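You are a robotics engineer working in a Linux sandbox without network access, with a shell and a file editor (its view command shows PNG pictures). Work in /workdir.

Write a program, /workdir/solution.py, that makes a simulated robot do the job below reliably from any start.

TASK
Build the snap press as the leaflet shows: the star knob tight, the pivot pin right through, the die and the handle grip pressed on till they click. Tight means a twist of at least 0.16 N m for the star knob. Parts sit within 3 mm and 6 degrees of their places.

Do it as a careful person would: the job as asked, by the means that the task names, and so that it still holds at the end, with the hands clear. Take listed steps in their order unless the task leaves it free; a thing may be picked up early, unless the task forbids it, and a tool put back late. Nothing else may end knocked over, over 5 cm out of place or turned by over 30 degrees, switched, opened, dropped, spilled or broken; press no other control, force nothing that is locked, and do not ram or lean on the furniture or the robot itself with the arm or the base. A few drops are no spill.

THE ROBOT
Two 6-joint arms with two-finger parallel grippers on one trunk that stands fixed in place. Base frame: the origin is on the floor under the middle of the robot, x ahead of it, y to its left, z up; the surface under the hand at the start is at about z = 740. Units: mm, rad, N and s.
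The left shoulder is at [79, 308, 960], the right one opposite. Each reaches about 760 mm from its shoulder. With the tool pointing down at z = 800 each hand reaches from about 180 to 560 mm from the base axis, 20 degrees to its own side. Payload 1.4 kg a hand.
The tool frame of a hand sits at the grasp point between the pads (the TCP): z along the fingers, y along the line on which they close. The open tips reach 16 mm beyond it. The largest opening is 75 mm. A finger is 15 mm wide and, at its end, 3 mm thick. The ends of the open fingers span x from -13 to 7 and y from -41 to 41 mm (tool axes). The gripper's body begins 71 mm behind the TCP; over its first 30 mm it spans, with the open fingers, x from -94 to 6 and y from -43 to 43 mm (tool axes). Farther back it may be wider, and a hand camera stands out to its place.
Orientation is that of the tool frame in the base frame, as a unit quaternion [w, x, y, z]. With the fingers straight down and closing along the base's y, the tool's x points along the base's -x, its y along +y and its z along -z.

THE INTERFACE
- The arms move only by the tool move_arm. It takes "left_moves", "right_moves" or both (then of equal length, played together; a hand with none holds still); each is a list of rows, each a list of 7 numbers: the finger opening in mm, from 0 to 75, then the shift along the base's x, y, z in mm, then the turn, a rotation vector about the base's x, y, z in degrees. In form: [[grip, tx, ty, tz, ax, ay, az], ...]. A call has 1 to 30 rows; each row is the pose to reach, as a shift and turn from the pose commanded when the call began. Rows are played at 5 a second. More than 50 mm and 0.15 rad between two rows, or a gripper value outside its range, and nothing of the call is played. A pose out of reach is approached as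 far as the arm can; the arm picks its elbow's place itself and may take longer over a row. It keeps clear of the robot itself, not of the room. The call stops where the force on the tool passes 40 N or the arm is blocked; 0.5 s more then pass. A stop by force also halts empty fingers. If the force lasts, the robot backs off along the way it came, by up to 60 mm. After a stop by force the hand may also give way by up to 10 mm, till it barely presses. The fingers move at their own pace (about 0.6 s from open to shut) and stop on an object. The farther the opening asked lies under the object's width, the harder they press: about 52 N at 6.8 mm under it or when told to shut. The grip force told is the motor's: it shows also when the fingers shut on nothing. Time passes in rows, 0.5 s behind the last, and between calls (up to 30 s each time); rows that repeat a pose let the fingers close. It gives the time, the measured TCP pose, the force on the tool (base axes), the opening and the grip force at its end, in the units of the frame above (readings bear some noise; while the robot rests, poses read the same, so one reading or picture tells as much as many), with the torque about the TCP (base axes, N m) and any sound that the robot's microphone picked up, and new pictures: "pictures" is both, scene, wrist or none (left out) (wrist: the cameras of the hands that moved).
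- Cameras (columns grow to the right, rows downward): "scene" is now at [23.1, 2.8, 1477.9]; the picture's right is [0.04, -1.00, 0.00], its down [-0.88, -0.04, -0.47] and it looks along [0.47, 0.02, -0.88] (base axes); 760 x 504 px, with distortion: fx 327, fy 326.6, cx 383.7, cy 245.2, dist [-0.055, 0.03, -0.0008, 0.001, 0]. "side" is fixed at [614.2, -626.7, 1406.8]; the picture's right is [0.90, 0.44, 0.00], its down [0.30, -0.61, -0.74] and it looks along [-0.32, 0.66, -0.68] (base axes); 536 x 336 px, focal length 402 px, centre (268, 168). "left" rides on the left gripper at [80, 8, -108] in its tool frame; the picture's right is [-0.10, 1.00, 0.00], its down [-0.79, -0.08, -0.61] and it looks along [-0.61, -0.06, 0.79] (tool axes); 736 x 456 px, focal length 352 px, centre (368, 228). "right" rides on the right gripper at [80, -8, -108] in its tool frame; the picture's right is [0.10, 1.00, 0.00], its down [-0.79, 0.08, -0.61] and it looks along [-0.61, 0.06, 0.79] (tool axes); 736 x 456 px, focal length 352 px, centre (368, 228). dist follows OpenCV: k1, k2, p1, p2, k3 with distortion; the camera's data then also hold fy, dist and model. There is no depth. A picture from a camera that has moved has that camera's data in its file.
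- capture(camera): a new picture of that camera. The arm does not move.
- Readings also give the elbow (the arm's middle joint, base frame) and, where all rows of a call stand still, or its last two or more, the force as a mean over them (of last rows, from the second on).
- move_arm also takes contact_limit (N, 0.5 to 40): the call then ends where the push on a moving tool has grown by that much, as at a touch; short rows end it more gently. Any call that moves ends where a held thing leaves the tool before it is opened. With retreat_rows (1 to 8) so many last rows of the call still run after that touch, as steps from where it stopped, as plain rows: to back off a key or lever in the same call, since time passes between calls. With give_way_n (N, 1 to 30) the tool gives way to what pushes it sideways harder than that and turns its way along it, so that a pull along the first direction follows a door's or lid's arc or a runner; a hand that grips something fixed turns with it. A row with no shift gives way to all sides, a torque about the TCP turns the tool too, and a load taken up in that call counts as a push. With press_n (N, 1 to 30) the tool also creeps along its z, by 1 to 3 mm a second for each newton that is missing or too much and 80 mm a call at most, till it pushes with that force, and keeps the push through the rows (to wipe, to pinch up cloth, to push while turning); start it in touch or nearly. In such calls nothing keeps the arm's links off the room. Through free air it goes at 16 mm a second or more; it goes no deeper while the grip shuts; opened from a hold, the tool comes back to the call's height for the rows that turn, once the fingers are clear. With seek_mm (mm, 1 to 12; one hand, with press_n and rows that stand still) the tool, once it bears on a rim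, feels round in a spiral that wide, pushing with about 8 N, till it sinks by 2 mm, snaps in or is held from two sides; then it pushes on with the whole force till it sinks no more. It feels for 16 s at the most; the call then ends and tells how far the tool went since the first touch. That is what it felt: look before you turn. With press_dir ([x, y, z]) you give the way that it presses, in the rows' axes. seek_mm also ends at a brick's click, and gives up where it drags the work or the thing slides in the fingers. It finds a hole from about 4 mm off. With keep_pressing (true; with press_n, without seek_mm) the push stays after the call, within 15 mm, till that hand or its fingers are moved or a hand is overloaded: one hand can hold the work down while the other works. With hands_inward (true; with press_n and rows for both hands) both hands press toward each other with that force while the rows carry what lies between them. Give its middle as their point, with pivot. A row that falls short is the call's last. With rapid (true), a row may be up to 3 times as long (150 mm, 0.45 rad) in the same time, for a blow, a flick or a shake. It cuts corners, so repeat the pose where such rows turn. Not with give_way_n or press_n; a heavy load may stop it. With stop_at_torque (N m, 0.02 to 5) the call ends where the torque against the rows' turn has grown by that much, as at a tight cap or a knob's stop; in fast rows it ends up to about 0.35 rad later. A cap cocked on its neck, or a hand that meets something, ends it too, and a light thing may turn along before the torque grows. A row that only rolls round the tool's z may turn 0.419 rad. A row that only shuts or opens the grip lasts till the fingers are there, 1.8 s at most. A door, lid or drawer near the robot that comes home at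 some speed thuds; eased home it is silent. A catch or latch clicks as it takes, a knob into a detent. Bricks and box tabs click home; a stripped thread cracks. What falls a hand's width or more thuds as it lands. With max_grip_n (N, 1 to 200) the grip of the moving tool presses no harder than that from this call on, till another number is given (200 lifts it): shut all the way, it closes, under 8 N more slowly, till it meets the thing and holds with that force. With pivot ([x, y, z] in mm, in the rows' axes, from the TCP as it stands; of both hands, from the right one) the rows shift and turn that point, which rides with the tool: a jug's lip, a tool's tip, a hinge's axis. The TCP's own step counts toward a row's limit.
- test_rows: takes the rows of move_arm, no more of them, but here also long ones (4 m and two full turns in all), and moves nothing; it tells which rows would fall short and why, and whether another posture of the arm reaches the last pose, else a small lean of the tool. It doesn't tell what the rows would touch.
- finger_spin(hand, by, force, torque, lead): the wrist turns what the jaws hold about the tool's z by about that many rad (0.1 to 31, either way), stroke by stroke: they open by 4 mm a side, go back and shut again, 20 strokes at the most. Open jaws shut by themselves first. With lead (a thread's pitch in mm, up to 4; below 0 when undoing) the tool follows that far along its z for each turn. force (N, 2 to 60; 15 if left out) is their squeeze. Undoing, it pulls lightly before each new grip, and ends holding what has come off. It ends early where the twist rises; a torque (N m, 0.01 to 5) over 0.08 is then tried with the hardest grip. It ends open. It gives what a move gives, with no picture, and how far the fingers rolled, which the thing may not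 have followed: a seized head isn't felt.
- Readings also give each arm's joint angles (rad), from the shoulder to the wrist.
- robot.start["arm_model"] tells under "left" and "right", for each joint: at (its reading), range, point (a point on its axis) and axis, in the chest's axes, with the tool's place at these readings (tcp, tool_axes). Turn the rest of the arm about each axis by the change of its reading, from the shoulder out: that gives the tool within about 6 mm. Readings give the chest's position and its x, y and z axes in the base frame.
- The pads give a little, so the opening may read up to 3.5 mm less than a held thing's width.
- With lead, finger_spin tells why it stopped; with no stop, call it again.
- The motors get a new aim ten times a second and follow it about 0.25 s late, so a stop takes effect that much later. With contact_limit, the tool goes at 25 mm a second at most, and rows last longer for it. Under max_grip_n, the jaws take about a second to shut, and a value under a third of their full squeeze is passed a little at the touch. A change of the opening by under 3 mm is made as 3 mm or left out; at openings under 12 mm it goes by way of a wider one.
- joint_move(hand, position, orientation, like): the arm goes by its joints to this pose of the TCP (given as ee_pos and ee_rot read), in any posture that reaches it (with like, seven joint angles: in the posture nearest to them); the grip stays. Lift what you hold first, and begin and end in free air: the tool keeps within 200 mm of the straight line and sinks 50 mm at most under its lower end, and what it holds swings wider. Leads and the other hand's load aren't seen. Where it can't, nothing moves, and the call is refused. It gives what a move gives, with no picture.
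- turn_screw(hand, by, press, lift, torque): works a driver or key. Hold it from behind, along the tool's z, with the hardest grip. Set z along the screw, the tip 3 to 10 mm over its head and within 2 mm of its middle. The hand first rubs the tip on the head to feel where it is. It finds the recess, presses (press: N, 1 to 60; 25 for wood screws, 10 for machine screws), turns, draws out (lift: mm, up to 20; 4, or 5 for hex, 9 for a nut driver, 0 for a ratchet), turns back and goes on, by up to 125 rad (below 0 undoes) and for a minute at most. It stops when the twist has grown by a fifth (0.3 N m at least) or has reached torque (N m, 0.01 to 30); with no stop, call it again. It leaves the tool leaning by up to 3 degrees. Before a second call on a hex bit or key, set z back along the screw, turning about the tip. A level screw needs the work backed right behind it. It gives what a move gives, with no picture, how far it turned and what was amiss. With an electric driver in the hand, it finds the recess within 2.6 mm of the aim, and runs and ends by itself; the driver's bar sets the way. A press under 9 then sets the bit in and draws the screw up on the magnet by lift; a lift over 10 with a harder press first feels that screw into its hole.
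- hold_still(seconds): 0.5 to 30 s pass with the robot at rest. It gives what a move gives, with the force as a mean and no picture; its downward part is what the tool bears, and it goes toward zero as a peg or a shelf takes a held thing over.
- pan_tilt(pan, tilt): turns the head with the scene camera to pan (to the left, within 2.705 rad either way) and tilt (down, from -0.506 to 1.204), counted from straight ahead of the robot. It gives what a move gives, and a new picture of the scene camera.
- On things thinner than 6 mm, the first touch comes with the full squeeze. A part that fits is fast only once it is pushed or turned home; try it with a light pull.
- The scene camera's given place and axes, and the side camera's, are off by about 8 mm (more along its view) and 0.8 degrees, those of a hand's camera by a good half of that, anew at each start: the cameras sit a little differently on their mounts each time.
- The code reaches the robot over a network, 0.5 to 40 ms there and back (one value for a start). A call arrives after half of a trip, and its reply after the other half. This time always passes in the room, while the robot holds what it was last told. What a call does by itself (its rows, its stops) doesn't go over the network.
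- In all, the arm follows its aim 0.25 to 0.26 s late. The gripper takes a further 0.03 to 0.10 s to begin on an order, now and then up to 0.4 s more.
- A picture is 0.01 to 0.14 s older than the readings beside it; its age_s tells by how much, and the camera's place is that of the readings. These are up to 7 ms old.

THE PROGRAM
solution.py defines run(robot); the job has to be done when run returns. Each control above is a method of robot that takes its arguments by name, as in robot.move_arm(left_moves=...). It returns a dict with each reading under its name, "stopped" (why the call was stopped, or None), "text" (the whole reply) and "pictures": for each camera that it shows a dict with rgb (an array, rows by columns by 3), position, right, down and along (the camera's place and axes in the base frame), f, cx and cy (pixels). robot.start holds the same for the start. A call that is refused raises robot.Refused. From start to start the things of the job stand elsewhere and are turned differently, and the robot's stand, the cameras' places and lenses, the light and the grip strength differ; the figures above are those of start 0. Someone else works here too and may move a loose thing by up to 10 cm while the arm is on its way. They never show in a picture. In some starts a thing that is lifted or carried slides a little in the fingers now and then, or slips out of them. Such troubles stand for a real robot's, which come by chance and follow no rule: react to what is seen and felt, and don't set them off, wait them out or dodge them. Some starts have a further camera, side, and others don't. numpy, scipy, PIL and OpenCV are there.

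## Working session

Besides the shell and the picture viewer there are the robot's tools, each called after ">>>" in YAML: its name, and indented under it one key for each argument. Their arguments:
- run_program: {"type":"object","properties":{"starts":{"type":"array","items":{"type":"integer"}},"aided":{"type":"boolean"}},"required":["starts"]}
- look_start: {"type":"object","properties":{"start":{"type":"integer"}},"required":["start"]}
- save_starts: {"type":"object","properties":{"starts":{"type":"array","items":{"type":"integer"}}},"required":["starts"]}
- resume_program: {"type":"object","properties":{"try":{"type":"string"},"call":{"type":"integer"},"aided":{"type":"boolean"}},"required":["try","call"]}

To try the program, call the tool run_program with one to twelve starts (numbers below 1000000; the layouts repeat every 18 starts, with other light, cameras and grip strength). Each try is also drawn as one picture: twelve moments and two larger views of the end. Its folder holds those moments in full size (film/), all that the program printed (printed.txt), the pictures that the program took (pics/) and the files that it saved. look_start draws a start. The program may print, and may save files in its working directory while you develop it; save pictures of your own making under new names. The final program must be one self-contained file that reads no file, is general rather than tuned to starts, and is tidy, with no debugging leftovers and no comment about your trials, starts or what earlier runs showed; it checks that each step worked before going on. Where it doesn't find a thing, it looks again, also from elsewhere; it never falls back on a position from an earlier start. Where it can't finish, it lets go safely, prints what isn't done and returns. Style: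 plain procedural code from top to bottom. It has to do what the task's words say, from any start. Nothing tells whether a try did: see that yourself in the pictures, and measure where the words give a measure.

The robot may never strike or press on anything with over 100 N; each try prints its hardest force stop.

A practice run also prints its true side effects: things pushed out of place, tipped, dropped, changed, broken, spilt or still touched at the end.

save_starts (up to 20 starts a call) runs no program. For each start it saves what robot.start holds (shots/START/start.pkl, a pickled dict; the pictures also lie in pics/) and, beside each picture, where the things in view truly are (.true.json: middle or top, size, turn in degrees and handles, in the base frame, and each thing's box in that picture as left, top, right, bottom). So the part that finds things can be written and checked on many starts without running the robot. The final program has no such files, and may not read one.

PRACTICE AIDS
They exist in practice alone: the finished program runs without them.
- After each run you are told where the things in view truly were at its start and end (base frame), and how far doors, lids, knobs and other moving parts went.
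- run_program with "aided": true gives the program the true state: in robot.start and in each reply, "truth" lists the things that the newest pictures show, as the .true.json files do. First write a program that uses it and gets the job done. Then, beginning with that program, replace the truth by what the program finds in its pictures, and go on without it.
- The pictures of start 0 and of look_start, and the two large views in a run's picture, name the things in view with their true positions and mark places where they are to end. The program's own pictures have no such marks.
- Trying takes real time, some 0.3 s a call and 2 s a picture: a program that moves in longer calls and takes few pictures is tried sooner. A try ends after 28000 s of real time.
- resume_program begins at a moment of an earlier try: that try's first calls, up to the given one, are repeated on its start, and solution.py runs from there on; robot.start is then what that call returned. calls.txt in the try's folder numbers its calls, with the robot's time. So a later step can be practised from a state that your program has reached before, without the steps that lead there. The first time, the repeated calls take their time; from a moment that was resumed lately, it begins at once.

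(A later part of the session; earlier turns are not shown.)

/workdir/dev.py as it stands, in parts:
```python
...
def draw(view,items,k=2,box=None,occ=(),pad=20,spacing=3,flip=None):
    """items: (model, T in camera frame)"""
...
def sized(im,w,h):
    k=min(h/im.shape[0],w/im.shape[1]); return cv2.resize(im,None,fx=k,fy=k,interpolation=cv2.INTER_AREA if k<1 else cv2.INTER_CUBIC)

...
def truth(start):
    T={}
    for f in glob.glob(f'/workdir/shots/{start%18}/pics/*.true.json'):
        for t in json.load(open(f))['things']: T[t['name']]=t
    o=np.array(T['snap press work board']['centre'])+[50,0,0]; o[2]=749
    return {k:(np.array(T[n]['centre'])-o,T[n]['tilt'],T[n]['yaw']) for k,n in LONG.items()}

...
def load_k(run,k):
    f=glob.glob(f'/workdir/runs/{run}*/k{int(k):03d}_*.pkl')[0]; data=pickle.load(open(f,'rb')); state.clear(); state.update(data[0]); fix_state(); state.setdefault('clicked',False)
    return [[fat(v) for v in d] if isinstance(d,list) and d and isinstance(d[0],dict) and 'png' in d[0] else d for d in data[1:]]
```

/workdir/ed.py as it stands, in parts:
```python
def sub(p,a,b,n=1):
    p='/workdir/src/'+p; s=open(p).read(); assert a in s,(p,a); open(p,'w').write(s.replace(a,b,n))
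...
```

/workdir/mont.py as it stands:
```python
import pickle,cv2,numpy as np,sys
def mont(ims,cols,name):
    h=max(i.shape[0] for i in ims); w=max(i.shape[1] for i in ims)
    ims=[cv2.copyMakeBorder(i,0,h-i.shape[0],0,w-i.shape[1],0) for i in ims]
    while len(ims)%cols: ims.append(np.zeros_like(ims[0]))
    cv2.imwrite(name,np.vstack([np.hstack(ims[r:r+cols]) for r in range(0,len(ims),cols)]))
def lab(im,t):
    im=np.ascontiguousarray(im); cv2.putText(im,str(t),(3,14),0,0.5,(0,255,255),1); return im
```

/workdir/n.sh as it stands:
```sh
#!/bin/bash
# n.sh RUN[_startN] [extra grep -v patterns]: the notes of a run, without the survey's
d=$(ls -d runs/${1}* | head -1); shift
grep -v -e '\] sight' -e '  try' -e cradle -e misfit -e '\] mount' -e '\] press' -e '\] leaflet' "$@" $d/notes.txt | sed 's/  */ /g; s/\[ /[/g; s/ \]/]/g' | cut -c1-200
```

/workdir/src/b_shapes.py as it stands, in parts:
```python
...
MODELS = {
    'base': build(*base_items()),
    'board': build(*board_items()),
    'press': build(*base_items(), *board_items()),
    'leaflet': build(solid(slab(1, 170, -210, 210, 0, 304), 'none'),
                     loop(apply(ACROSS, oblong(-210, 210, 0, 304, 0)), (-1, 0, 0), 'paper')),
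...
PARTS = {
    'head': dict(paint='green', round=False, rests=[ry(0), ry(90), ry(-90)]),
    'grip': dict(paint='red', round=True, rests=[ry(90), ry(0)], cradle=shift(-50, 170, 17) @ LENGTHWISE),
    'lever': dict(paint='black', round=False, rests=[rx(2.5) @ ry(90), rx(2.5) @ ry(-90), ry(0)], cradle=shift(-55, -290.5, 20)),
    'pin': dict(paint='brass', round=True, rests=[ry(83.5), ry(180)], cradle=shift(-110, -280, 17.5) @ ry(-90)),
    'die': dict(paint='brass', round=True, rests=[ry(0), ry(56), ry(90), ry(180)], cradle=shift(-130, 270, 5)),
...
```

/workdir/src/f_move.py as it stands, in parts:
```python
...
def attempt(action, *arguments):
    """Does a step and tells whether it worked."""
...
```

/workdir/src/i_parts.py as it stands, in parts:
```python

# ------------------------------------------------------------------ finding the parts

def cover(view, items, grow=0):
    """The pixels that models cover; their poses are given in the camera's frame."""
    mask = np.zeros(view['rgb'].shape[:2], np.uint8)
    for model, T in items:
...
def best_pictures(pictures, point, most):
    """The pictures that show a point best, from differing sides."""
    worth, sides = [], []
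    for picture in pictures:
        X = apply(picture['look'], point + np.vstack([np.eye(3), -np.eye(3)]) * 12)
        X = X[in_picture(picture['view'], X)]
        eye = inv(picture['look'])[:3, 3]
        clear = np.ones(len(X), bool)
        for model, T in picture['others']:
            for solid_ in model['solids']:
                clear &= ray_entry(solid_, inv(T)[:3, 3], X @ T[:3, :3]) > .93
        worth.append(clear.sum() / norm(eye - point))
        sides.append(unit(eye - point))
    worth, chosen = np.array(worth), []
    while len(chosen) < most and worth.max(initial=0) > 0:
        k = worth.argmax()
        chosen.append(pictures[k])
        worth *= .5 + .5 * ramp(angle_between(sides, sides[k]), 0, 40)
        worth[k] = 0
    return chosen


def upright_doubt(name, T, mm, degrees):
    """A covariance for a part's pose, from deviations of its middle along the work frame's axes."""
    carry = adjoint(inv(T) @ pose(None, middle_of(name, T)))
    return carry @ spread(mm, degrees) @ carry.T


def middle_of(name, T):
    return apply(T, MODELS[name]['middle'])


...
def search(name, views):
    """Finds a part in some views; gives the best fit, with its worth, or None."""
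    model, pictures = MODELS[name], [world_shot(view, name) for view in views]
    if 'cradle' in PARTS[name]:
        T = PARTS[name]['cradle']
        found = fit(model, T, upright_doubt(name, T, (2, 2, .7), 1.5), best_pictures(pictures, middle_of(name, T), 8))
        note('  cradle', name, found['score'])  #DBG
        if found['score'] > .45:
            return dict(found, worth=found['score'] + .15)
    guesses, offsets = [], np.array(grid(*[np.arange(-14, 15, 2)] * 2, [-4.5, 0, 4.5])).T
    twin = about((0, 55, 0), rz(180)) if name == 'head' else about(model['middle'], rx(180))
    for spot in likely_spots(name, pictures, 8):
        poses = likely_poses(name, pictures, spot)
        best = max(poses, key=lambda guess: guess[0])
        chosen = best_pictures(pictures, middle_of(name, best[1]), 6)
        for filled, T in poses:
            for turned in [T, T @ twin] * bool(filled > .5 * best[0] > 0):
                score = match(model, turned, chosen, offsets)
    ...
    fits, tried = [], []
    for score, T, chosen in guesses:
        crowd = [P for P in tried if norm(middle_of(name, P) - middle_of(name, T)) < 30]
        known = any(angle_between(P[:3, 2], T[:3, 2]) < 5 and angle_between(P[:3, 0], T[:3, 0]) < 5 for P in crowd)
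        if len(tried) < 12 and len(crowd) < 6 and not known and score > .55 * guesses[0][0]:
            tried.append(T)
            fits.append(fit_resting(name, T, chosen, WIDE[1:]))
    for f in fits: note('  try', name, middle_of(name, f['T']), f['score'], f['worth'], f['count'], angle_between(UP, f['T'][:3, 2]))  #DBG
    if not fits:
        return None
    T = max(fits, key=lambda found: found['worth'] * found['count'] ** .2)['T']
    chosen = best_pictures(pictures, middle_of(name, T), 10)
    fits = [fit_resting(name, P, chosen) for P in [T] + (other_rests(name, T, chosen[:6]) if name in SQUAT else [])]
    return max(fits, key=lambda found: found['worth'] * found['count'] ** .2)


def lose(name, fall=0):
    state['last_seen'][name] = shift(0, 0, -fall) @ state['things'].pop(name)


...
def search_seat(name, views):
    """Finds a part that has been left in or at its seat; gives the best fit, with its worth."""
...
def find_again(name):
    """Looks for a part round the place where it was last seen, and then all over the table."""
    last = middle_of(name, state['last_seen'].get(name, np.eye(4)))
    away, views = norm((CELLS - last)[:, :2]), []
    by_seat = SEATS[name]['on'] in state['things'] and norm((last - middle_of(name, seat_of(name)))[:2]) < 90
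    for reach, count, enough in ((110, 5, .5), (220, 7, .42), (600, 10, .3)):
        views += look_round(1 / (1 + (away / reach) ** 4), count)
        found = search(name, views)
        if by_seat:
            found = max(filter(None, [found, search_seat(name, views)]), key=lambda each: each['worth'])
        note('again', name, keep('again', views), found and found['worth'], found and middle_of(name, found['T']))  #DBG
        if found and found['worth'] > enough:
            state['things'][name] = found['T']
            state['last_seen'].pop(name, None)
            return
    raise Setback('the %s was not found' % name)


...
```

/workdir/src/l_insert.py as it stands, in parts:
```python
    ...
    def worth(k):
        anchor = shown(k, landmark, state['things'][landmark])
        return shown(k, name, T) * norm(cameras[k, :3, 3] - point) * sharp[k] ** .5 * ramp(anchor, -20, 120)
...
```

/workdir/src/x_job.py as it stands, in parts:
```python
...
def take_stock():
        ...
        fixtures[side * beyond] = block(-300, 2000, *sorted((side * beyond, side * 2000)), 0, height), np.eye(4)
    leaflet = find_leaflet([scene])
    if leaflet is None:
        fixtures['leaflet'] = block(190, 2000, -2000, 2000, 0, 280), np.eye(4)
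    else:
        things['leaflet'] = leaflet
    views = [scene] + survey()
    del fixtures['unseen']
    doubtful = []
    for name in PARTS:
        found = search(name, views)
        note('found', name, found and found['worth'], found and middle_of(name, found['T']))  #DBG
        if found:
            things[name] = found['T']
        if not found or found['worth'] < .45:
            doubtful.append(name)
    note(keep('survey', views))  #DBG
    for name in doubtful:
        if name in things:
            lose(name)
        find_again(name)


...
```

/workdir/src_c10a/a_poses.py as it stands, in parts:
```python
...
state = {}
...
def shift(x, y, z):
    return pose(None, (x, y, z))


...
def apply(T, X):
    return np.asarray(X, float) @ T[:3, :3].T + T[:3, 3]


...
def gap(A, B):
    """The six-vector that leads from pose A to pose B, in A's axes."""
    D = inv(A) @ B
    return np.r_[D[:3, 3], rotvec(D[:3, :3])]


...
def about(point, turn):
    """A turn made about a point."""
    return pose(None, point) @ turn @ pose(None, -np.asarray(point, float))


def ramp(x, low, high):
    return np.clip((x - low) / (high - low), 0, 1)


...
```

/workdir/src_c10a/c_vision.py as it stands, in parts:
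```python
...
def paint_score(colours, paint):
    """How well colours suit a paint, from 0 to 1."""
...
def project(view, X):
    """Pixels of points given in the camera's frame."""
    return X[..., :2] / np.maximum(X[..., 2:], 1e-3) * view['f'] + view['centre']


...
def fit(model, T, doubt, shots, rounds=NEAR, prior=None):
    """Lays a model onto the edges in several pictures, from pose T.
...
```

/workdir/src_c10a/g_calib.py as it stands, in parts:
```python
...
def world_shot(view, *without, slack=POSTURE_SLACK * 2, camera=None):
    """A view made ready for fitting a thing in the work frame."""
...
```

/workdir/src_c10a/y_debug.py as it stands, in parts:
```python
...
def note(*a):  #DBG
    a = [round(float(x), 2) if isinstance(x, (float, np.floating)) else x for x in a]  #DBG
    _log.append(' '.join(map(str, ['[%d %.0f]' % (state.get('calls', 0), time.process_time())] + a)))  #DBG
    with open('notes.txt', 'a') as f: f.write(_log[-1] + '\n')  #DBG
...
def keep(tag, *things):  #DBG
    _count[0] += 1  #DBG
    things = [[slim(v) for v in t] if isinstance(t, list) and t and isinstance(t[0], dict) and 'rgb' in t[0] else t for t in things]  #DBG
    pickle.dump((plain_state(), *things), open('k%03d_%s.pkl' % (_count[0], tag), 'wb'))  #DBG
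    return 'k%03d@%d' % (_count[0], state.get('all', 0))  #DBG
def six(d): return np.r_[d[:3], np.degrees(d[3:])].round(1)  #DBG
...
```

View /workdir/v/a.png

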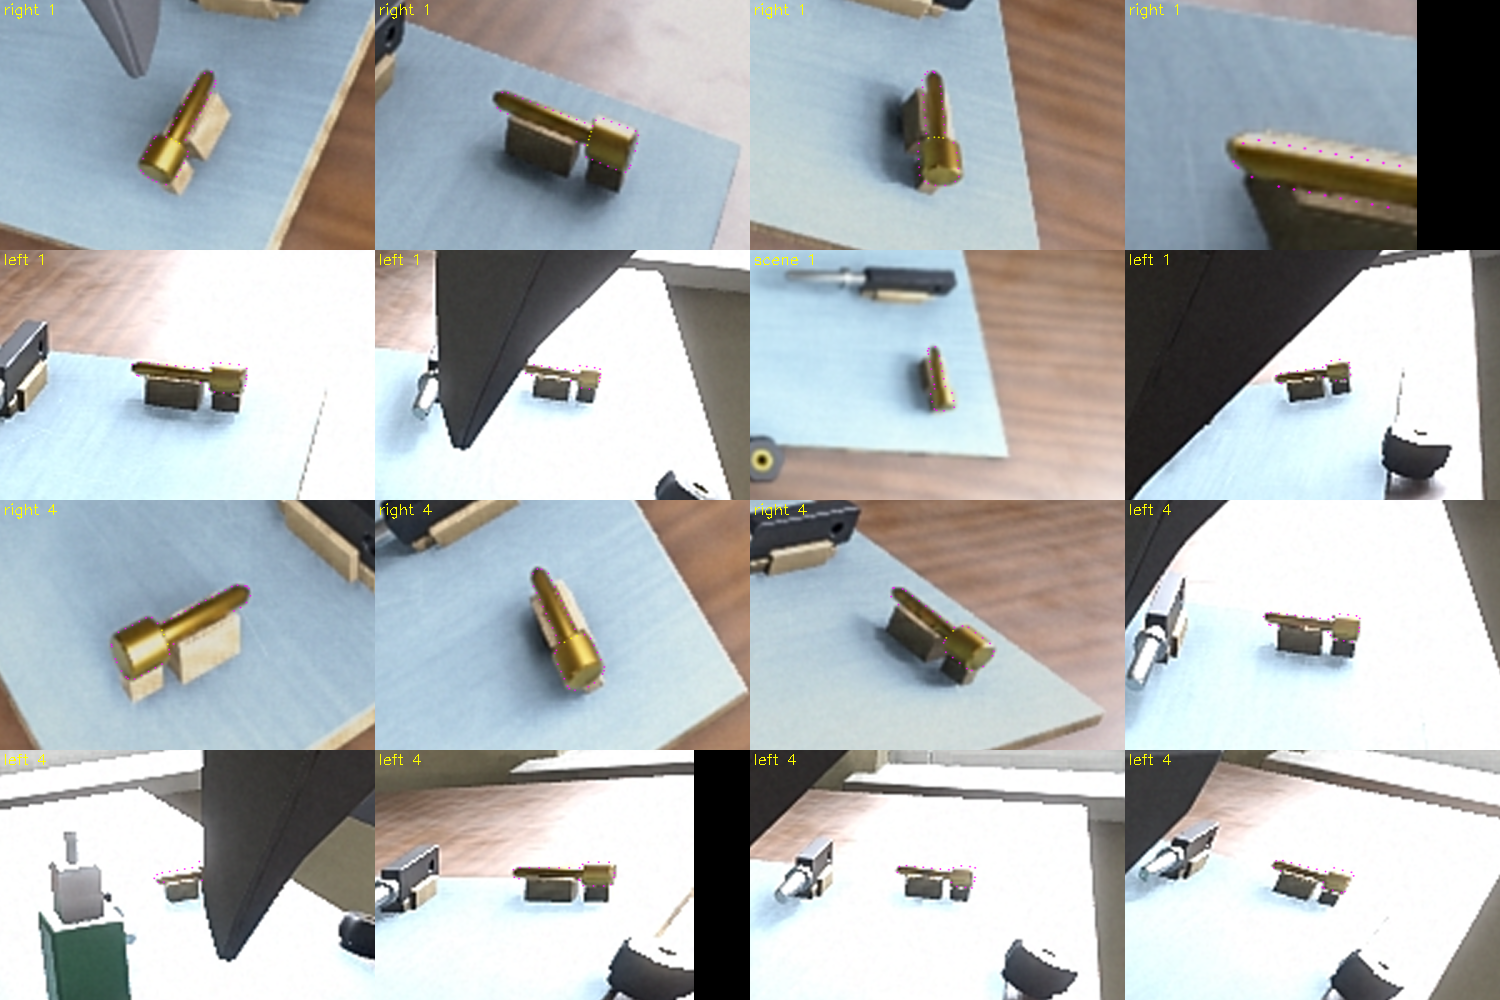

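```bash
cd /workdir && cat > t44.py <<'E'
from dev import *
import dev,sys,time
np.set_printoptions(precision=2,suppress=True,linewidth=200)
ims=[]
for run,k,name in [('046_start108',1,'die'),('046_start108',4,'die')]:
    views=load_k(run,k)[0]; state['things'].pop(name,None); T=shift(-117,351,-9)
    pics=best_pictures([world_shot(v,name) for v in views], middle_of(name,T), 8)
    f=fit(MODELS[name], T, upright_doubt(name, T, (2, 2, .7), 1.5), pics)
    print(f['score'],[(len(e['support']),round(float(e['support'].mean()),2)) for e in f['each'] if len(e['support'])],six(gap(T,f['T'])))
    for p in pics+[None]*(8-len(pics)):
        if p is None: ims.append(np.zeros((250,375,3),np.uint8)); continue
        v=p['view']; c=project(v,apply(p['look'],middle_of(name,T))); r=30
        ims.append(lab(sized(draw(v,[(MODELS[name],p['look']@f['T'])],k=5,box=(max(c[0]-r*1.5,0),max(c[1]-r,0),c[0]+r*1.5,c[1]+r),occ=p['others'],spacing=3),375,250),v.get('hand','scene')+' %d'%k))
    v=pics[0]['view']; c=project(v,apply(pics[0]['look'],middle_of(name,f['T']))).astype(int)
    im=v['rgb'][c[1],c[0]-24:c[0]+24:2].astype(float); print(im.astype(int).T); print(paint_score(im,'brass'))
mont(ims,4,'v/a.png')
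print(truth(108)['die'])
E
python3 t44.py
```

```text
0.5942812690514864 [(22, 0.57), (19, 0.67), (20, 0.61), (17, 0.62), (9, 0.62), (16, 0.76), (7, 0.57), (8, 0.36)] [-0.1  0.4  0.2 -0.5  0.1 -0.1]
[[ 54  58  66 152 255 255 255 255 255 254 255 255 255 114 169 113 112 104  99  84 232 188 187 185]
 [ 38  43  48 130 255 255 254 254 255 252 254 255 255  86 133  75  72  66  61  49 217 179 176 174]
 [ 18  19  22  76 203 234 246 249 252 248 248 240 229  28  65  12  14  10  11  18 214 180 177 175]]
[0.43 0.67 0.6  0.51 0.   0.   0.   0.   0.   0.   0.   0.   0.   1.   0.79 1.   1.   1.   1.   0.51 0.   0.   0.   0.  ]
0.649857872276336 [(27, 0.54), (20, 0.63), (22, 0.73), (21, 0.67), (18, 0.74), (21, 0.66), (23, 0.68), (23, 0.69)] [ 0.   0.8  0.3 -0.2  0.2  0.1]
[[ 25  27  28  33  34  75  76  83  87  91  88  83  80  76  75  72  69  75  75 119 118 110 108 104]
 [ 16  17  18  21  21  55  45  48  50  51  48  45  46  43  43  40  36  39  40  91  95  88  87  82]
 [  6   7   9  10   8  29  11   7   5   3   2   2   3   1   4   3   1   4   7  72  82  75  75  71]]
[0.31 0.21 0.   0.11 0.35 0.37 0.91 1.   1.   1.   1.   1.   1.   1.   1.   1.   1.   1.   0.87 0.   0.   0.   0.   0.  ]
(array([-117.,  351.,    3.]), 0, -86.0)
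```

View /workdir/v/a.png

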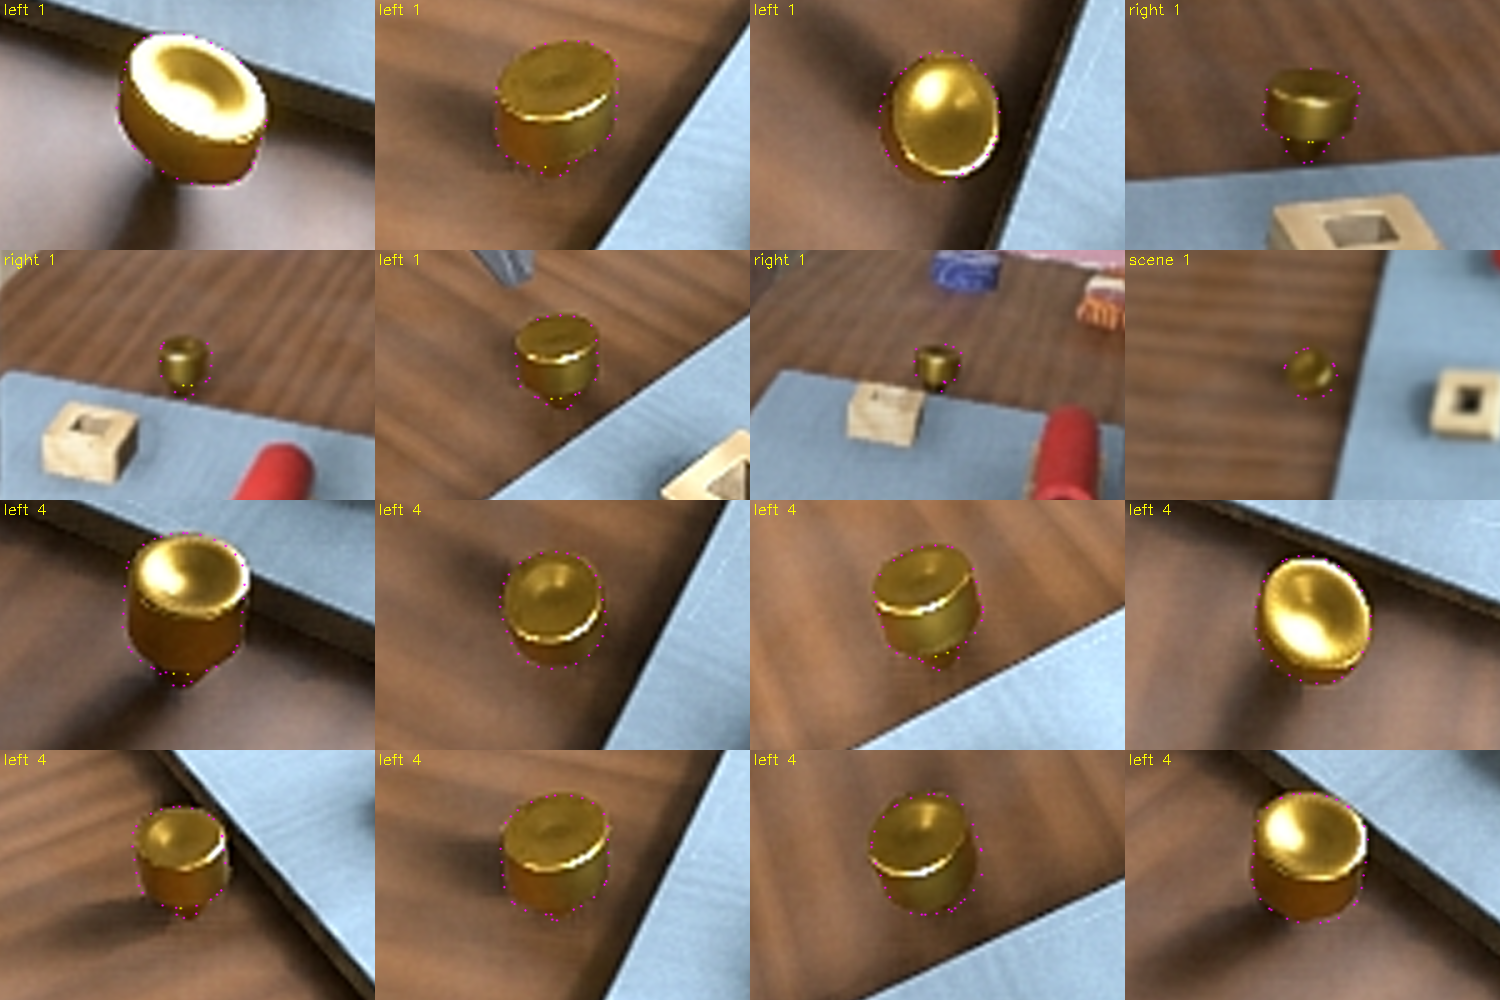

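```bash
cd /workdir && python3 - <<'E'
from ed import sub
sub('i_parts.py','''    worth, chosen = np.array(worth), []
''','''    worth, chosen = np.array(worth), []
    worth *= worth > .55 * np.sort(worth)[-3:].min(initial=np.inf)
''')
sub('i_parts.py','''    """Finds a part in some views; gives the best fit, with its worth, or None."""
    model, pictures = MODELS[name], [world_shot(view, name) for view in views]
    if 'cradle' in PARTS[name]:
        T = PARTS[name]['cradle']
        found = fit(model, T, upright_doubt(name, T, (2, 2, .7), 1.5), best_pictures(pictures, middle_of(name, T), 8))
        note('  cradle', name, found['score'])  #DBG
        if found['score'] > .45:
            return dict(found, worth=found['score'] + .15)
    guesses, offsets''','''    """Finds a part in some views, in its cradle or lying about; gives the best fit, with its worth."""
    pictures, cradled = [world_shot(view, name) for view in views], NOTHING
    if 'cradle' in PARTS[name]:
        T = PARTS[name]['cradle']
        found = fit(MODELS[name], T, upright_doubt(name, T, (2, 2, .7), 1.5), best_pictures(pictures, middle_of(name, T), 8))
        note('  cradle', name, found['score'])  #DBG
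        cradled = dict(found, worth=1.3 * found['score'] * ramp(found['count'], 0, 50))
    return cradled if cradled['worth'] > .6 else max(cradled, search_table(name, pictures), key=lambda each: each['worth'])


def search_table(name, pictures):
    """Finds a part that lies about."""
    model = MODELS[name]
    guesses, offsets''')
sub('i_parts.py','''    if not fits:
        return None
''','''    if not fits:
        return NOTHING
''')
sub('i_parts.py','''# ------------------------------------------------------------------ finding the parts
''','''# ------------------------------------------------------------------ finding the parts

NOTHING = dict(T=np.eye(4), worth=0)

''')
sub('i_parts.py',"state['last_seen'].get(name, np.eye(4))","state['last_seen'].get(name, PARTS[name].get('cradle', np.eye(4)))")
sub('i_parts.py',"found = max(filter(None, [found, search_seat(name, views)]), key=lambda each: each['worth'])","found = max(found, search_seat(name, views), key=lambda each: each['worth'])")
sub('i_parts.py',"        if found and found['worth'] > enough:","        if found['worth'] > enough:")
sub('x_job.py','''    doubtful = []
    for name in PARTS:
        found = search(name, views)
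        note('found', name, found and found['worth'], found and middle_of(name, found['T']))  #DBG
        if found:
            things[name] = found['T']
        if not found or found['worth'] < .45:
            doubtful.append(name)
    note(keep('survey', views))  #DBG
    for name in doubtful:
        if name in things:
            lose(name)
        find_again(name)
''','''    found = {}
    for name in PARTS:
        found[name] = search(name, views)
        note('found', name, found[name]['worth'], middle_of(name, found[name]['T']))  #DBG
        if found[name]['worth'] > .45:
            things[name] = found[name]['T']
    note(keep('survey', views))  #DBG
    for name in sorted(set(PARTS) - set(things), key=lambda name: -found[name]['worth']):
        if found[name]['worth'] > .25:
            state['last_seen'][name] = found[name]['T']
        attempt(find_again, name)
''')
E
sed -n '/^NOTHING/,+4p' src/i_parts.py; ./n.sh 046_start114 -e anchor -e '  feed' | grep -B6 -A12 'missed the lever' | cut -c1-170; ./n.sh 046_start136 -e anchor -e '  feed' | grep -B6 -A8 'missed the lever' | cut -c1-170
```

```text
NOTHING = dict(T=np.eye(4), worth=0)


def cover(view, items, grow=0):
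    """The pixels that models cover; their poses are given in the camera's frame."""
[435 91] receiver head 0.49 223 [0. 0.2 0.1 -0.2 -0.1 -0.]
[435 91] measure ram k077@562 0.74 [51, 16] [0.8 0.75] by [1. -0.8 -0.1 -0.3 -0.3 0.2] seat [0.5 0.4 0.4 0.3 -0.5 0.] sd [2.57 2.14 0.43]
[435 91] DONE ram k078@562 [-0.4 0.5 0.4 0.5 0.3 0.] False
[435 92] plan lever left direct score 0.49 start 1.0 goal 1.0 sure 0.49 w 10.9 lean 12.83 best [1. 1.] [1. 1.]
[439 92] last look lever k079@567 0.53 105 [-0.1 0.5 0.06]
[443 92] at grasp [-0.9 0.4 -0.1 0.1 -0.1 -0.1] [-1.37 1.72 0.7] 16.5
[445 92] SETBACK the fingers missed the lever k080@573
[446 93] base k081@575 1.51 0.46 0.46 [0.9 1.2 -0. -0. -0. -0.]
[453 94] again lever k082@587 0.92 [-54.93 -237.31 19.91]
[453 94] plan lever left direct score 0.43 start 0.85 goal 0.57 sure 0.89 w 11.4 lean 46.1 best [1. 1.] [1. 1.]
[455 95] last look lever k083@590 0.58 99 [-0.19 1.04 0.47]
[459 95] at grasp [0.6 0.4 0.7 0.1 0.1 -0.3] [-0.09 0.5 -0.2] 11.5
[460 95] hold lever k084@596 w 11.5 score 0.58 113 [-0.5 0. -0.6 0.1 0.2 -0.] F [-2.75 3.04 -1.9]
[461 95] hold lever k085@598 w 11.5 score 0.58 106 [-0.1 0. -1.3 0.2 0.1 -0.] F [2.19 -0.33 -1.9]
[463 96] watch [-198.36 18.22 42.96] own [2.87 162.98 25.55] 1191
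[464 96] hold lever k086@603 w 11.5 score 0.54 103 [-0.6 0. -0.6 0.2 0.2 -0.] F [2.1 0.07 -0.6]
[464 96] receiver head 0.67 137 [-0.1 0. -0.1 -0.1 -0.1 -0.8]
[464 96] measure lever k087@604 0.74 [106, 152] [0.58 0.87] by [0.5 -1.2 0.6 0.2 0.4 0.] seat [-0.4 -0.9 49.8 0. 0.7 0.8] sd [0.87 0.36 0.37]
[467 97] hold lever k088@608 w 11.5 score 0.59 96 [-0.6 0. -0.6 0. 0.3 0.] F [4.11 0.54 -0.8]
[689 114] receiver head 0.54 203 [-0.1 0. -0.1 0.2 0.2 -1.2]
[689 115] measure ram k084@829 0.76 [46, 19] [0.82 0.75] by [-0.5 -0.7 -3.9 -0.2 0.6 -0.1] seat [-2.5 -0.4 0.4 -0.4 1.5 0.] sd [2.03 2.47 0.39]
[689 115] DONE ram k085@829 [0.4 -2.5 0.4 -1.5 -0.3 0.] False
[689 116] plan lever left direct score 0.46 start 0.97 goal 1.0 sure 0.48 w 10.9 lean 15.56 best [1. 1.] [1. 1.]
[693 116] last look lever k086@834 0.64 96 [-0.23 -0.01 0.19]
[702 116] at grasp [-0.6 0.5 -0. -0.2 -0.2 0.] [1.2 -0.6 2.] 16.6
[704 116] SETBACK the fingers missed the lever k087@845
[705 116] base k088@847 2.41 0.49 0.49 [1. 1.3 0. 0. -0. -0.4]
[712 117] again lever k089@859 0.98 [-54.52 -237.19 20.17]
[712 118] plan lever left direct score 0.37 start 0.79 goal 1.0 sure 0.47 w 10.9 lean 36.52 best [1. 1.] [1. 1.]
[714 118] last look lever k090@862 0.54 71 [0.5 0.54 0.07]
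[718 118] at grasp [-0.6 0.9 0.9 -0.3 -0.3 0.] [-0.7 0.4 2.2] 10.1
[719 118] hold lever k091@868 w 10.1 score 0.61 44 [-0.2 0.2 -0.4 0.1 -0.2 0.2] F [3.3 -2.7 -3.1]
[720 118] hold lever k092@870 w 10.1 score 0.66 41 [-0.2 0.1 -0.5 0.2 -0.3 0.3] F [-2.3 -0.2 -1.5]
[722 120] watch [-158.37 -26.65 43.4] own [4.02 218.2 45.68] 1281
```

```bash
cd /workdir && ./n.sh 046_start120 -e anchor -e 'hold ' | awk '/DONE pin/{f=1} /DONE grip/{f=0} f' | cut -c1-170 | awk '/feed/{n++; if(n%4) next} 1' | head -130
```

```text
[748 133] DONE pin k113@923 [0.1 0. 0.4 -0.5 0.7 -0.] False
[748 137] plan grip left direct score 0.46 start 0.61 goal 1.0 sure 0.75 w 23.0 lean 4.89 best [1. 0.] [1. 1.]
[748 140] SETBACK no free way for the right arm k114@923
[753 141] last look grip k115@929 0.75 91 [0.24 0.42 0.19]
[764 141] at grasp [0.5 0.2 0.5 -0.1 0.2 -0.3] [-0.7 0. 0.] 21.6
[768 142] watch [-223.18 -123.43 -91.88] own [-89.54 178.62 67.66] 424
[772 142] receiver head 0.51 141 [0.4 0.5 0.3 0.5 -1.9 -2.8]
[772 142] receiver lever 0.89 82 [0.3 0.4 -1. -1.8 0. 2.4]
[772 142] measure grip k119@953 0.84 [63, 72] [0.85 0.89] by [-0.3 -0.1 -0.6 -0.1 -0.3 -0.1] seat [-0.2 -2.1 65.8 1. -0.6 -0.] sd [0.8 0.85 0.82]
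[773 143] receiver head 0.52 153 [0.3 0.4 0.5 0.3 -2.1 -1.5]
[773 143] receiver lever 0.52 85 [0.1 -0.1 -0.5 -4.2 0.1 2.7]
[773 143] measure grip k121@956 0.85 [63, 81] [0.85 0.89] by [0.9 -0.2 0.5 -0.1 0.3 -0.1] seat [3.9 -5.7 54.7 2.9 1.6 0.] sd [0.78 0.83 0.74]
[775 144] watch [-126.01 -146.98 108.64] own [-220.18 -128.64 -90.16] 394
[775 144] receiver head 0.59 234 [0.2 0.4 0.1 -0.1 -0.3 -1.1]
[775 144] receiver lever 0.41 210 [0.5 -0.2 0.1 -5.3 -0. 2.7]
[775 144] measure grip k123@962 0.79 [66, 79, 90] [0.84 0.88 0.7] by [-3. 0.1 0.7 -0.1 -0.4 0.4] seat [5.4 -7.9 54.8 4.2 2.5 0.] sd [0.53 0.34 0.51]
[778 144] feed [0.3 0.1 47.9 -0.4 0.1 0.1] trails 1.11 f -0.8 F [0.23 0.02 0.29] w 21.6 19
[782 144] feed [-1.1 -0.6 43.3 0.1 0.7 -0.1] trails 3.8 f 0.31 F [1.15 -0.27 2.51] w 21.6 19
[786 144] feed [-2.9 0.6 41.8 0.3 0.9 -0.3] trails 3.8 f 2.67 F [1.06 0.45 3.35] w 21.6 18
[790 144] feed [-2.9 0.7 41.8 0.4 1. -0.3] trails 3.8 f 2.68 F [1.84 0.09 5.18] w 21.6 14
[794 144] feed [-2.3 0.2 41.8 0.4 1. -0.4] trails 3.8 f 2.69 F [-2.06 0.15 2.34] w 21.6 10
[798 144] feed [-2.5 0.5 41.5 0.3 1. 0.1] trails 3.8 f 2.57 F [0.18 -0.46 4.16] w 21.6 6
[802 144] feed [-4.9 1.4 41.2 0.5 0.9 -0.6] trails 3.8 f 2.43 F [0.3 0.68 2.54] w 21.6 2
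[806 145] eased [-1.7 -4.5 41.3 0. 0.3 -0.3] [-0.8 -0.8 0.09]
[806 145] receiver head 0.71 91 [0.1 0. 0. -0.3 0.1 -1.]
[806 145] receiver lever 0.29 126 [-0.1 -0.9 -0.2 -4.6 0. 2.3]
[806 145] measure grip k125@995 0.73 [62, 74] [0.79 0.73] by [1.5 1.2 1.1 0. 0.9 -0.5] seat [-1.5 2.9 42.4 0.5 -1.1 -0.] sd [1.03 0.57 0.8]
[809 145] receiver head 0.73 92 [0. -0. 0.1 -0.3 0.1 -0.8]
[809 145] receiver lever 0.32 128 [0.1 -1. -0.3 -5.9 -0. 0.6]
[809 145] measure grip k127@1000 0.75 [62, 87] [0.83 0.73] by [0.9 -0.2 -1.9 0.1 -0.2 0.] seat [-1.5 -0.3 51.4 -0.3 0.4 -0.] sd [1.03 0.59 0.84]
[810 145] receiver head 0.73 89 [0. -0. 0.1 -0.3 0.1 -0.8]
[810 145] receiver lever 0.31 126 [-0.1 -0.7 -0.3 -5.6 -0.1 0.8]
[810 146] measure grip k129@1003 0.74 [63, 86] [0.82 0.71] by [-0. 0.1 0.1 -0.1 0. -0.] seat [-0.6 -0.7 53.5 -0.2 0.1 -0.] sd [1.04 0.59 0.85]
[812 147] watch [98.74 -123.7 34.63] own [-123.05 -144.67 116.06] 339
[812 147] receiver head 0.73 89 [0. -0. 0.1 -0.3 0.1 -0.8]
[812 147] receiver lever 0.28 268 [-0. -0.9 -0.3 -5. -0.9 1.3]
[812 147] measure grip k131@1009 0.66 [64, 82, 93] [0.82 0.7 0.54] by [-0.4 0.1 -0.5 -0.1 -0.1 0.2] seat [-0. -0.8 53. -0.2 0.2 -0.] sd [0.87 0.53 0.65]
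[813 147] feed [-0.9 2.3 53.3 0.1 0.2 0.] trails 0.93 f -1.27 F [3.28 -0.56 2.1] w 21.6 19
[817 147] feed [0.1 -0.5 44.6 0. 0.2 0.] trails 0.58 f -0.61 F [-0.3 0.1 0.4] w 21.6 19
[821 147] feed [-0.4 -0.4 41.2 -0. 0.5 -0.1] trails 0.58 f 2.04 F [-0.73 -0.14 2.44] w 21.6 19
[825 147] feed [0.2 -0.9 40.8 -0. 0.5 0.1] trails 0.58 f 2.86 F [-0.79 -1.5 2.27] w 21.6 16
[829 147] feed [-2.5 0. 40.4 0.1 0.6 -0.3] trails 0.58 f 2.71 F [0.38 0.27 3.38] w 21.6 12
[833 147] feed [0.6 -1.6 40.6 -0.1 0.7 0.2] trails 0.58 f 2.8 F [2.27 -2.73 3.43] w 21.6 8
[837 147] feed [-3.6 0.3 40. 0.2 0.8 0.2] trails 0.58 f 2.54 F [1.98 -0.15 3.49] w 21.6 4
[841 147] feed [-2.4 -0.8 40.1 0.3 1. -0.7] trails 0.58 f 2.6 F [-0.59 -0.29 2.75] w 21.6 0
[843 147] eased [-0.6 -5.3 40.2 0. 0.1 0.] [-1.36 -0.2 -0.35]
[843 147] receiver head 0.0 0 [-0. 0. 0. -0. 0. -0.]
[843 147] receiver lever 0.27 142 [-0.1 -0.2 0.1 -3.1 -0.2 -1.5]
[843 147] measure grip k133@1042 0.65 [63, 86] [0.82 0.55] by [0.3 -0.4 -0.8 -0. -0.4 0.2] seat [-2.5 5.1 39.4 -0.1 0.3 0.] sd [1.07 0.82 1.05]
[844 147] receiver head 0.44 6 [0. 0. -0. -0.1 0. -0.7]
[844 147] receiver lever 0.27 144 [0.1 -0.2 0.1 -3.9 -0.1 -0.2]
[844 148] measure grip k135@1045 0.64 [64, 91] [0.81 0.54] by [-0.1 0.1 0.1 0.2 -0.1 -0.3] seat [-0.1 -0.6 54.9 -0.5 0.2 0.] sd [1.11 0.86 1.09]
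[846 148] watch [-130.81 -160.57 95.47] own [98.45 -122.51 37.44] 344
[846 149] receiver head 0.67 147 [-0.1 -0.1 0.1 -0.1 -0.1 -1.6]
[846 149] receiver lever 0.27 262 [0. -1.1 -0.3 -4.4 -0.3 1.7]
[846 149] measure grip k137@1051 0.67 [63, 89, 78] [0.81 0.53 0.74] by [0.8 0.3 0.3 0.1 0.2 -0.2] seat [-0.8 -1. 55.3 -0.4 -0. -0.] sd [0.75 0.46 0.69]
[849 149] feed [0.3 -0.1 49.8 -0.3 0. -0.2] trails 0.72 f -0.8 F [0.3 -0.68 0.56] w 21.6 19
[853 149] feed [-0.3 -0.2 41.6 0.2 0.3 0.] trails 0.68 f -0.09 F [-0. -0.74 1.68] w 21.6 19
[857 149] feed [-1.2 0. 39.9 0.1 0.7 0.1] trails 0.68 f 2.26 F [0.68 0.18 3.08] w 21.6 18
[861 149] feed [-2. 0.6 39.8 0.1 0.7 0.2] trails 0.68 f 2.23 F [1.96 -1.1 1.88] w 21.6 14
[865 149] feed [-0.9 -0.6 39.8 0.1 0.9 0.1] trails 0.68 f 2.21 F [-1.72 -0.65 3.31] w 21.6 10
[869 149] feed [-1.1 0.2 39.4 -0. 0.8 0.6] trails 0.68 f 2.06 F [1.22 -0.36 1.82] w 21.6 6
[872 149] eased [-1.2 0.9 41.3 0. 0.4 0.6] [0.17 -0.13 -0.39]
[872 149] receiver head 0.66 144 [-0.1 -0.2 0.1 -0.2 -0. -1.5]
[872 149] receiver lever 0.29 112 [0.3 -1. -0.4 -5.9 0.2 -0.8]
[872 149] measure grip k139@1079 0.76 [64, 73] [0.83 0.74] by [-0.7 -0.3 2.3 0.1 0.4 0.1] seat [1.9 0.5 43.6 0.3 -0.8 0.] sd [0.92 0.46 0.89]
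[875 149] receiver head 0.66 141 [-0.1 -0.2 0.1 -0.2 -0.1 -1.5]
[875 149] receiver lever 0.29 115 [0.3 -1. -0.5 -5.7 0.1 -1.]
[875 150] measure grip k141@1084 0.76 [64, 74] [0.84 0.73] by [0.6 0.1 -1. -0. -0. 0.] seat [0.2 -1.6 52.8 -0.2 0.1 0.] sd [0.94 0.48 0.93]
[877 151] watch [95.32 -158.71 103.65] own [-127.28 -159.37 91.13] 363
[877 151] receiver head 0.65 149 [-0.1 -0.2 0.1 -0.2 -0.1 -1.5]
[877 151] receiver lever 0.47 232 [0.5 -1.2 -0.6 -3.6 -0.6 0.2]
[877 151] measure grip k143@1090 0.73 [64, 81, 65] [0.83 0.74 0.66] by [-0.1 -1.6 -0.9 0. -0.6 -0.1] seat [-7.5 2.2 52.9 -2.1 -2.3 0.] sd [0.34 0.38 0.49]
[879 151] feed [1.5 -0.4 49.8 0.7 0.3 -0.3] trails -0.2 f -0.8 F [1.25 -0.66 0.47] w 21.6 19
[883 151] feed [-0.4 -0. 43.4 -0.4 0.2 0.] trails 1.39 f 0.01 F [-0.09 -0.16 0.21] w 21.6 19
[887 151] feed [-0.5 -0.2 41.9 -0.2 0.6 -0.] trails 1.39 f 2.41 F [0.27 1.54 4.02] w 21.6 18
[891 151] feed [-0.7 -0.2 41.9 -0.3 0.8 -0.] trails 1.39 f 2.4 F [3.41 -0. 3.73] w 21.6 14
[895 151] feed [-0. -0.5 41.8 -0.3 0.9 -0.3] trails 1.39 f 2.36 F [-1.54 -2.27 2.59] w 21.6 10
[899 151] feed [-0.4 -0.1 41.4 -0.3 0.9 0.4] trails 1.39 f 2.24 F [1.9 -1.43 2.48] w 21.6 6
[903 151] feed [-2.6 -0.2 41.6 -0.3 1. -0.3] trails 1.39 f 2.3 F [-0.33 0.73 2.69] w 21.6 2
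[907 151] eased [-0.5 -4.8 43.2 -0.3 0.8 0.] [-0.56 -0.77 -0.64]
[907 151] receiver head 0.29 8 [0.1 -0.1 -0.1 -0. 0.1 -0.5]
[907 151] receiver lever 0.79 123 [0.1 -0.2 -0. -0.2 -0.3 -2.4]
[907 151] measure grip k145@1122 0.74 [60, 64] [0.82 0.72] by [0.5 2.2 2.1 -0.1 0.2 0.3] seat [-6.4 10.1 43.8 -2.6 -3.3 0.] sd [0.36 0.64 0.7]
[908 151] SETBACK the grip does not go in k146@1123
[910 152] base k147@1126 1.99 0.54 0.54 [1.3 -0.2 -0. -0. -0. -0.4]
[914 153] watch [113.15 -161.65 130.28] own [-75.79 182.82 67.69] 438
[918 153] receiver head 0.57 66 [0.1 -0.2 0. -0.1 0.1 -0.6]
[918 153] receiver lever 0.67 141 [0.1 -1. -0.4 -0.7 -0.3 -2.7]
[918 153] measure grip k150@1138 0.77 [63, 76] [0.83 0.76] by [0.9 -0.6 -1.7 0.2 0.1 -0.1] seat [0.8 -1.3 65.2 0.3 0.4 0.] sd [0.42 0.88 0.76]
[920 153] receiver head 0.58 65 [0.1 -0.2 0. -0.1 0.1 -0.6]
[920 153] receiver lever 0.68 141 [0.1 -1. -0.4 -0.5 -0.2 -2.8]
[920 153] measure grip k152@1142 0.77 [61, 78] [0.82 0.78] by [-0.1 0.3 0.2 -0. 0. -0.] seat [0. -0.4 65.9 -0.1 -0.1 0.] sd [0.42 0.87 0.75]
[925 153] receiver head 0.59 64 [0.1 -0.2 0. -0. 0.1 -0.6]
[925 153] receiver lever 0.65 139 [0.1 -0.9 -0.4 -1. -0.2 -2.3]
[925 153] measure grip k154@1149 0.77 [60, 78] [0.82 0.77] by [0.1 -0.4 0.4 -0.2 -0.1 -0.1] seat [1.3 -1.1 53.9 0.6 0.6 -0.] sd [0.41 0.78 0.67]
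[928 154] watch [-191.46 -84.17 38.83] own [116.58 -167.44 128.61] 421
[928 155] receiver head 0.55 125 [0.2 -0.1 0. -0.1 0.1 -1.]
[928 155] receiver lever 0.74 257 [0.1 -0.9 -0.4 -0.7 -0.1 -2.3]
[928 155] measure grip k156@1156 0.8 [60, 78, 87] [0.81 0.77 0.86] by [-0.5 -0.4 0.3 0.2 -0.1 0.] seat [0.2 -0. 54.2 0.1 0.2 0.] sd [0.36 0.36 0.38]
[929 155] feed [0.4 -0.2 51.9 -0.3 -0.3 -0.] trails 4.51 f -2.32 F [-0.97 0.34 1.66] w 21.6 19
[933 155] feed [-1.1 0.4 44.3 0.2 0.3 0.1] trails 1.14 f 0.0 F [-0.01 -3.09 0.15] w 21.6 19
[937 155] feed [1.3 0.4 26.6 -0. -1. 0.1] trails 1.14 f -1.09 F [-0.37 -0.22 1.52] w 21.6 19
[941 155] feed [1.2 0. 6.7 -0.3 -0.9 0.2] trails 1.14 f -1.05 F [0.53 -0.4 1.07] w 21.6 19
[945 155] feed [-0.2 0.2 -1.9 -0. 0.2 0.2] trails 1.14 f 3.52 F [0.71 0.13 4.47] w 21.6 19
[947 155] eased [-0.9 0.4 0.6 -0. 0.5 0.2] [0.65 -0.23 1.46]
[947 155] receiver head 0.44 65 [0.1 -0.1 -0. -0.2 0.1 -1.1]
[947 155] receiver lever 0.75 77 [0.1 -0.5 -0. -0.8 0.1 -2.3]
[947 155] measure grip k158@1177 0.81 [60, 31] [0.82 0.91] by [-0.6 -0.1 1. -0. -0.1 0.1] seat [1.4 0.4 0.9 0.5 -0.5 -0.] sd [1.06 0.48 0.7]
[947 156] fingertip right 0.96 8.89
[956 156] feed [1.5 -0.4 4.5 0. -0.1 -0.1] trails -1.39 f 0.23 F [0.28 -2.58 0.44] w 21.6 19
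[960 156] feed [1.6 -0.4 -0.6 0. 0.3 -0.] trails -1.39 f 6.2 F [1.77 -1.61 8.5] w 21.6 19
[964 156] feed [2.1 -0.5 -3.3 -0.1 0.2 -0.2] trails -1.39 f 13.08 F [1.47 0.12 13.95] w 21.6 19
[968 156] TEXT ['heard: snap'] {}
[968 156] feed [2.5 -0.2 -7. 0.1 -0.3 -0.2] trails -1.39 f 19.61 F [1.57 -0.67 19.44] w 21.6 19
[970 156] eased [0.5 -1.3 -0.1 0. 0.5 -0.] [-0.44 1.16 -1.16]
[973 158] watch [-184.9 -41.81 -61.72] own [-80.07 180.15 69.76] 770
[973 158] receiver head 0.6 205 [0.3 0.1 -0.1 -0.4 0. -1.1]
[973 158] measure grip k160@1207 0.81 [59, 82] [0.86 0.81] by [1.6 -0. -0.6 0.1 -1.1 -0.] seat [2.4 1.5 0.3 -0.9 2.2 0.] sd [0.73 0.65 0.67]
[973 158] centre 8.26
[977 158] receiver head 0.58 209 [0.3 0.1 -0.2 -0.4 0.1 -0.9]
[977 158] measure grip k162@1213 0.86 [60, 79] [0.87 0.9] by [-0.3 0.1 -0.1 -0. 0. 0.] seat [-2.5 1.5 0.6 -0.7 -1.6 0.] sd [0.72 0.65 0.66]
[977 158] centre 0.08
[980 158] receiver head 0.61 235 [0.2 0.1 -0.2 -0.4 0.3 -0.7]
[980 158] measure grip k163@1218 0.81 [94, 88] [0.79 0.88] by [0.6 -0.7 -0.1 0.3 -0.1 -0.1] seat [-2.9 1.7 0.9 -1. -1.7 0.] sd [0.77 0.71 0.62]
[984 163] DONE pin k166@1226 [0.3 -0.4 1.1 -1. 0.7 0.] True
```

```bash
cd /workdir && cat vk.py | head -40; python3 vk.py 046_start120 119,121,123 lever
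```

```text
"""vk.py RUN k008,k009 [name] : draws kept views with the part's outline"""
from dev import *
import sys
d=sorted(glob.glob('runs/'+sys.argv[1]+'*'))[0]; ims=[]
plain='-p' in sys.argv; full='-f' in sys.argv
for k in sys.argv[2].split(','):
    f=glob.glob(f'{d}/k{int(k):03d}_*.pkl')[0]; data=pickle.load(open(f,'rb')); state.clear(); state.update(data[0]); fix_state()
    views=[fat(v) for v in data[1]]; name=sys.argv[3]
    T=data[3] if len(data)>3 else state['things'][name]
    for v in views:
        if '-1' in sys.argv and v is not views[0]: continue
        p=world_shot(v,name)
        if len(data)>3:
            import dev; dev.note=lambda *a:None
            p0=anchored(world_shot(v,'base',slack=camera_doubt(v)*2),MODELS['base'],np.eye(4)); p=world_shot(v,name,camera=inv(p0['look']))
        c=project(v,apply(p['look'],middle_of(name,T))); r=max(60,1.6*norm(MODELS[name]['V']-MODELS[name]['middle']).max()*v['f']/norm(apply(p['look'],middle_of(name,T))))
        box=None if full else (max(c[0]-r,0),max(c[1]-r,0),max(c[0]+r,60),max(c[1]+r,60))
        im=draw(v,[] if plain else [(MODELS[name],p['look']@T)],k=1 if full else 4,box=box,occ=p['others'])
        if im.size: ims.append(lab(im if full else sized(im,420,420),f'{k} {v["hand"]}'))
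mont(ims,2 if full else 4,'v/a.png')
```

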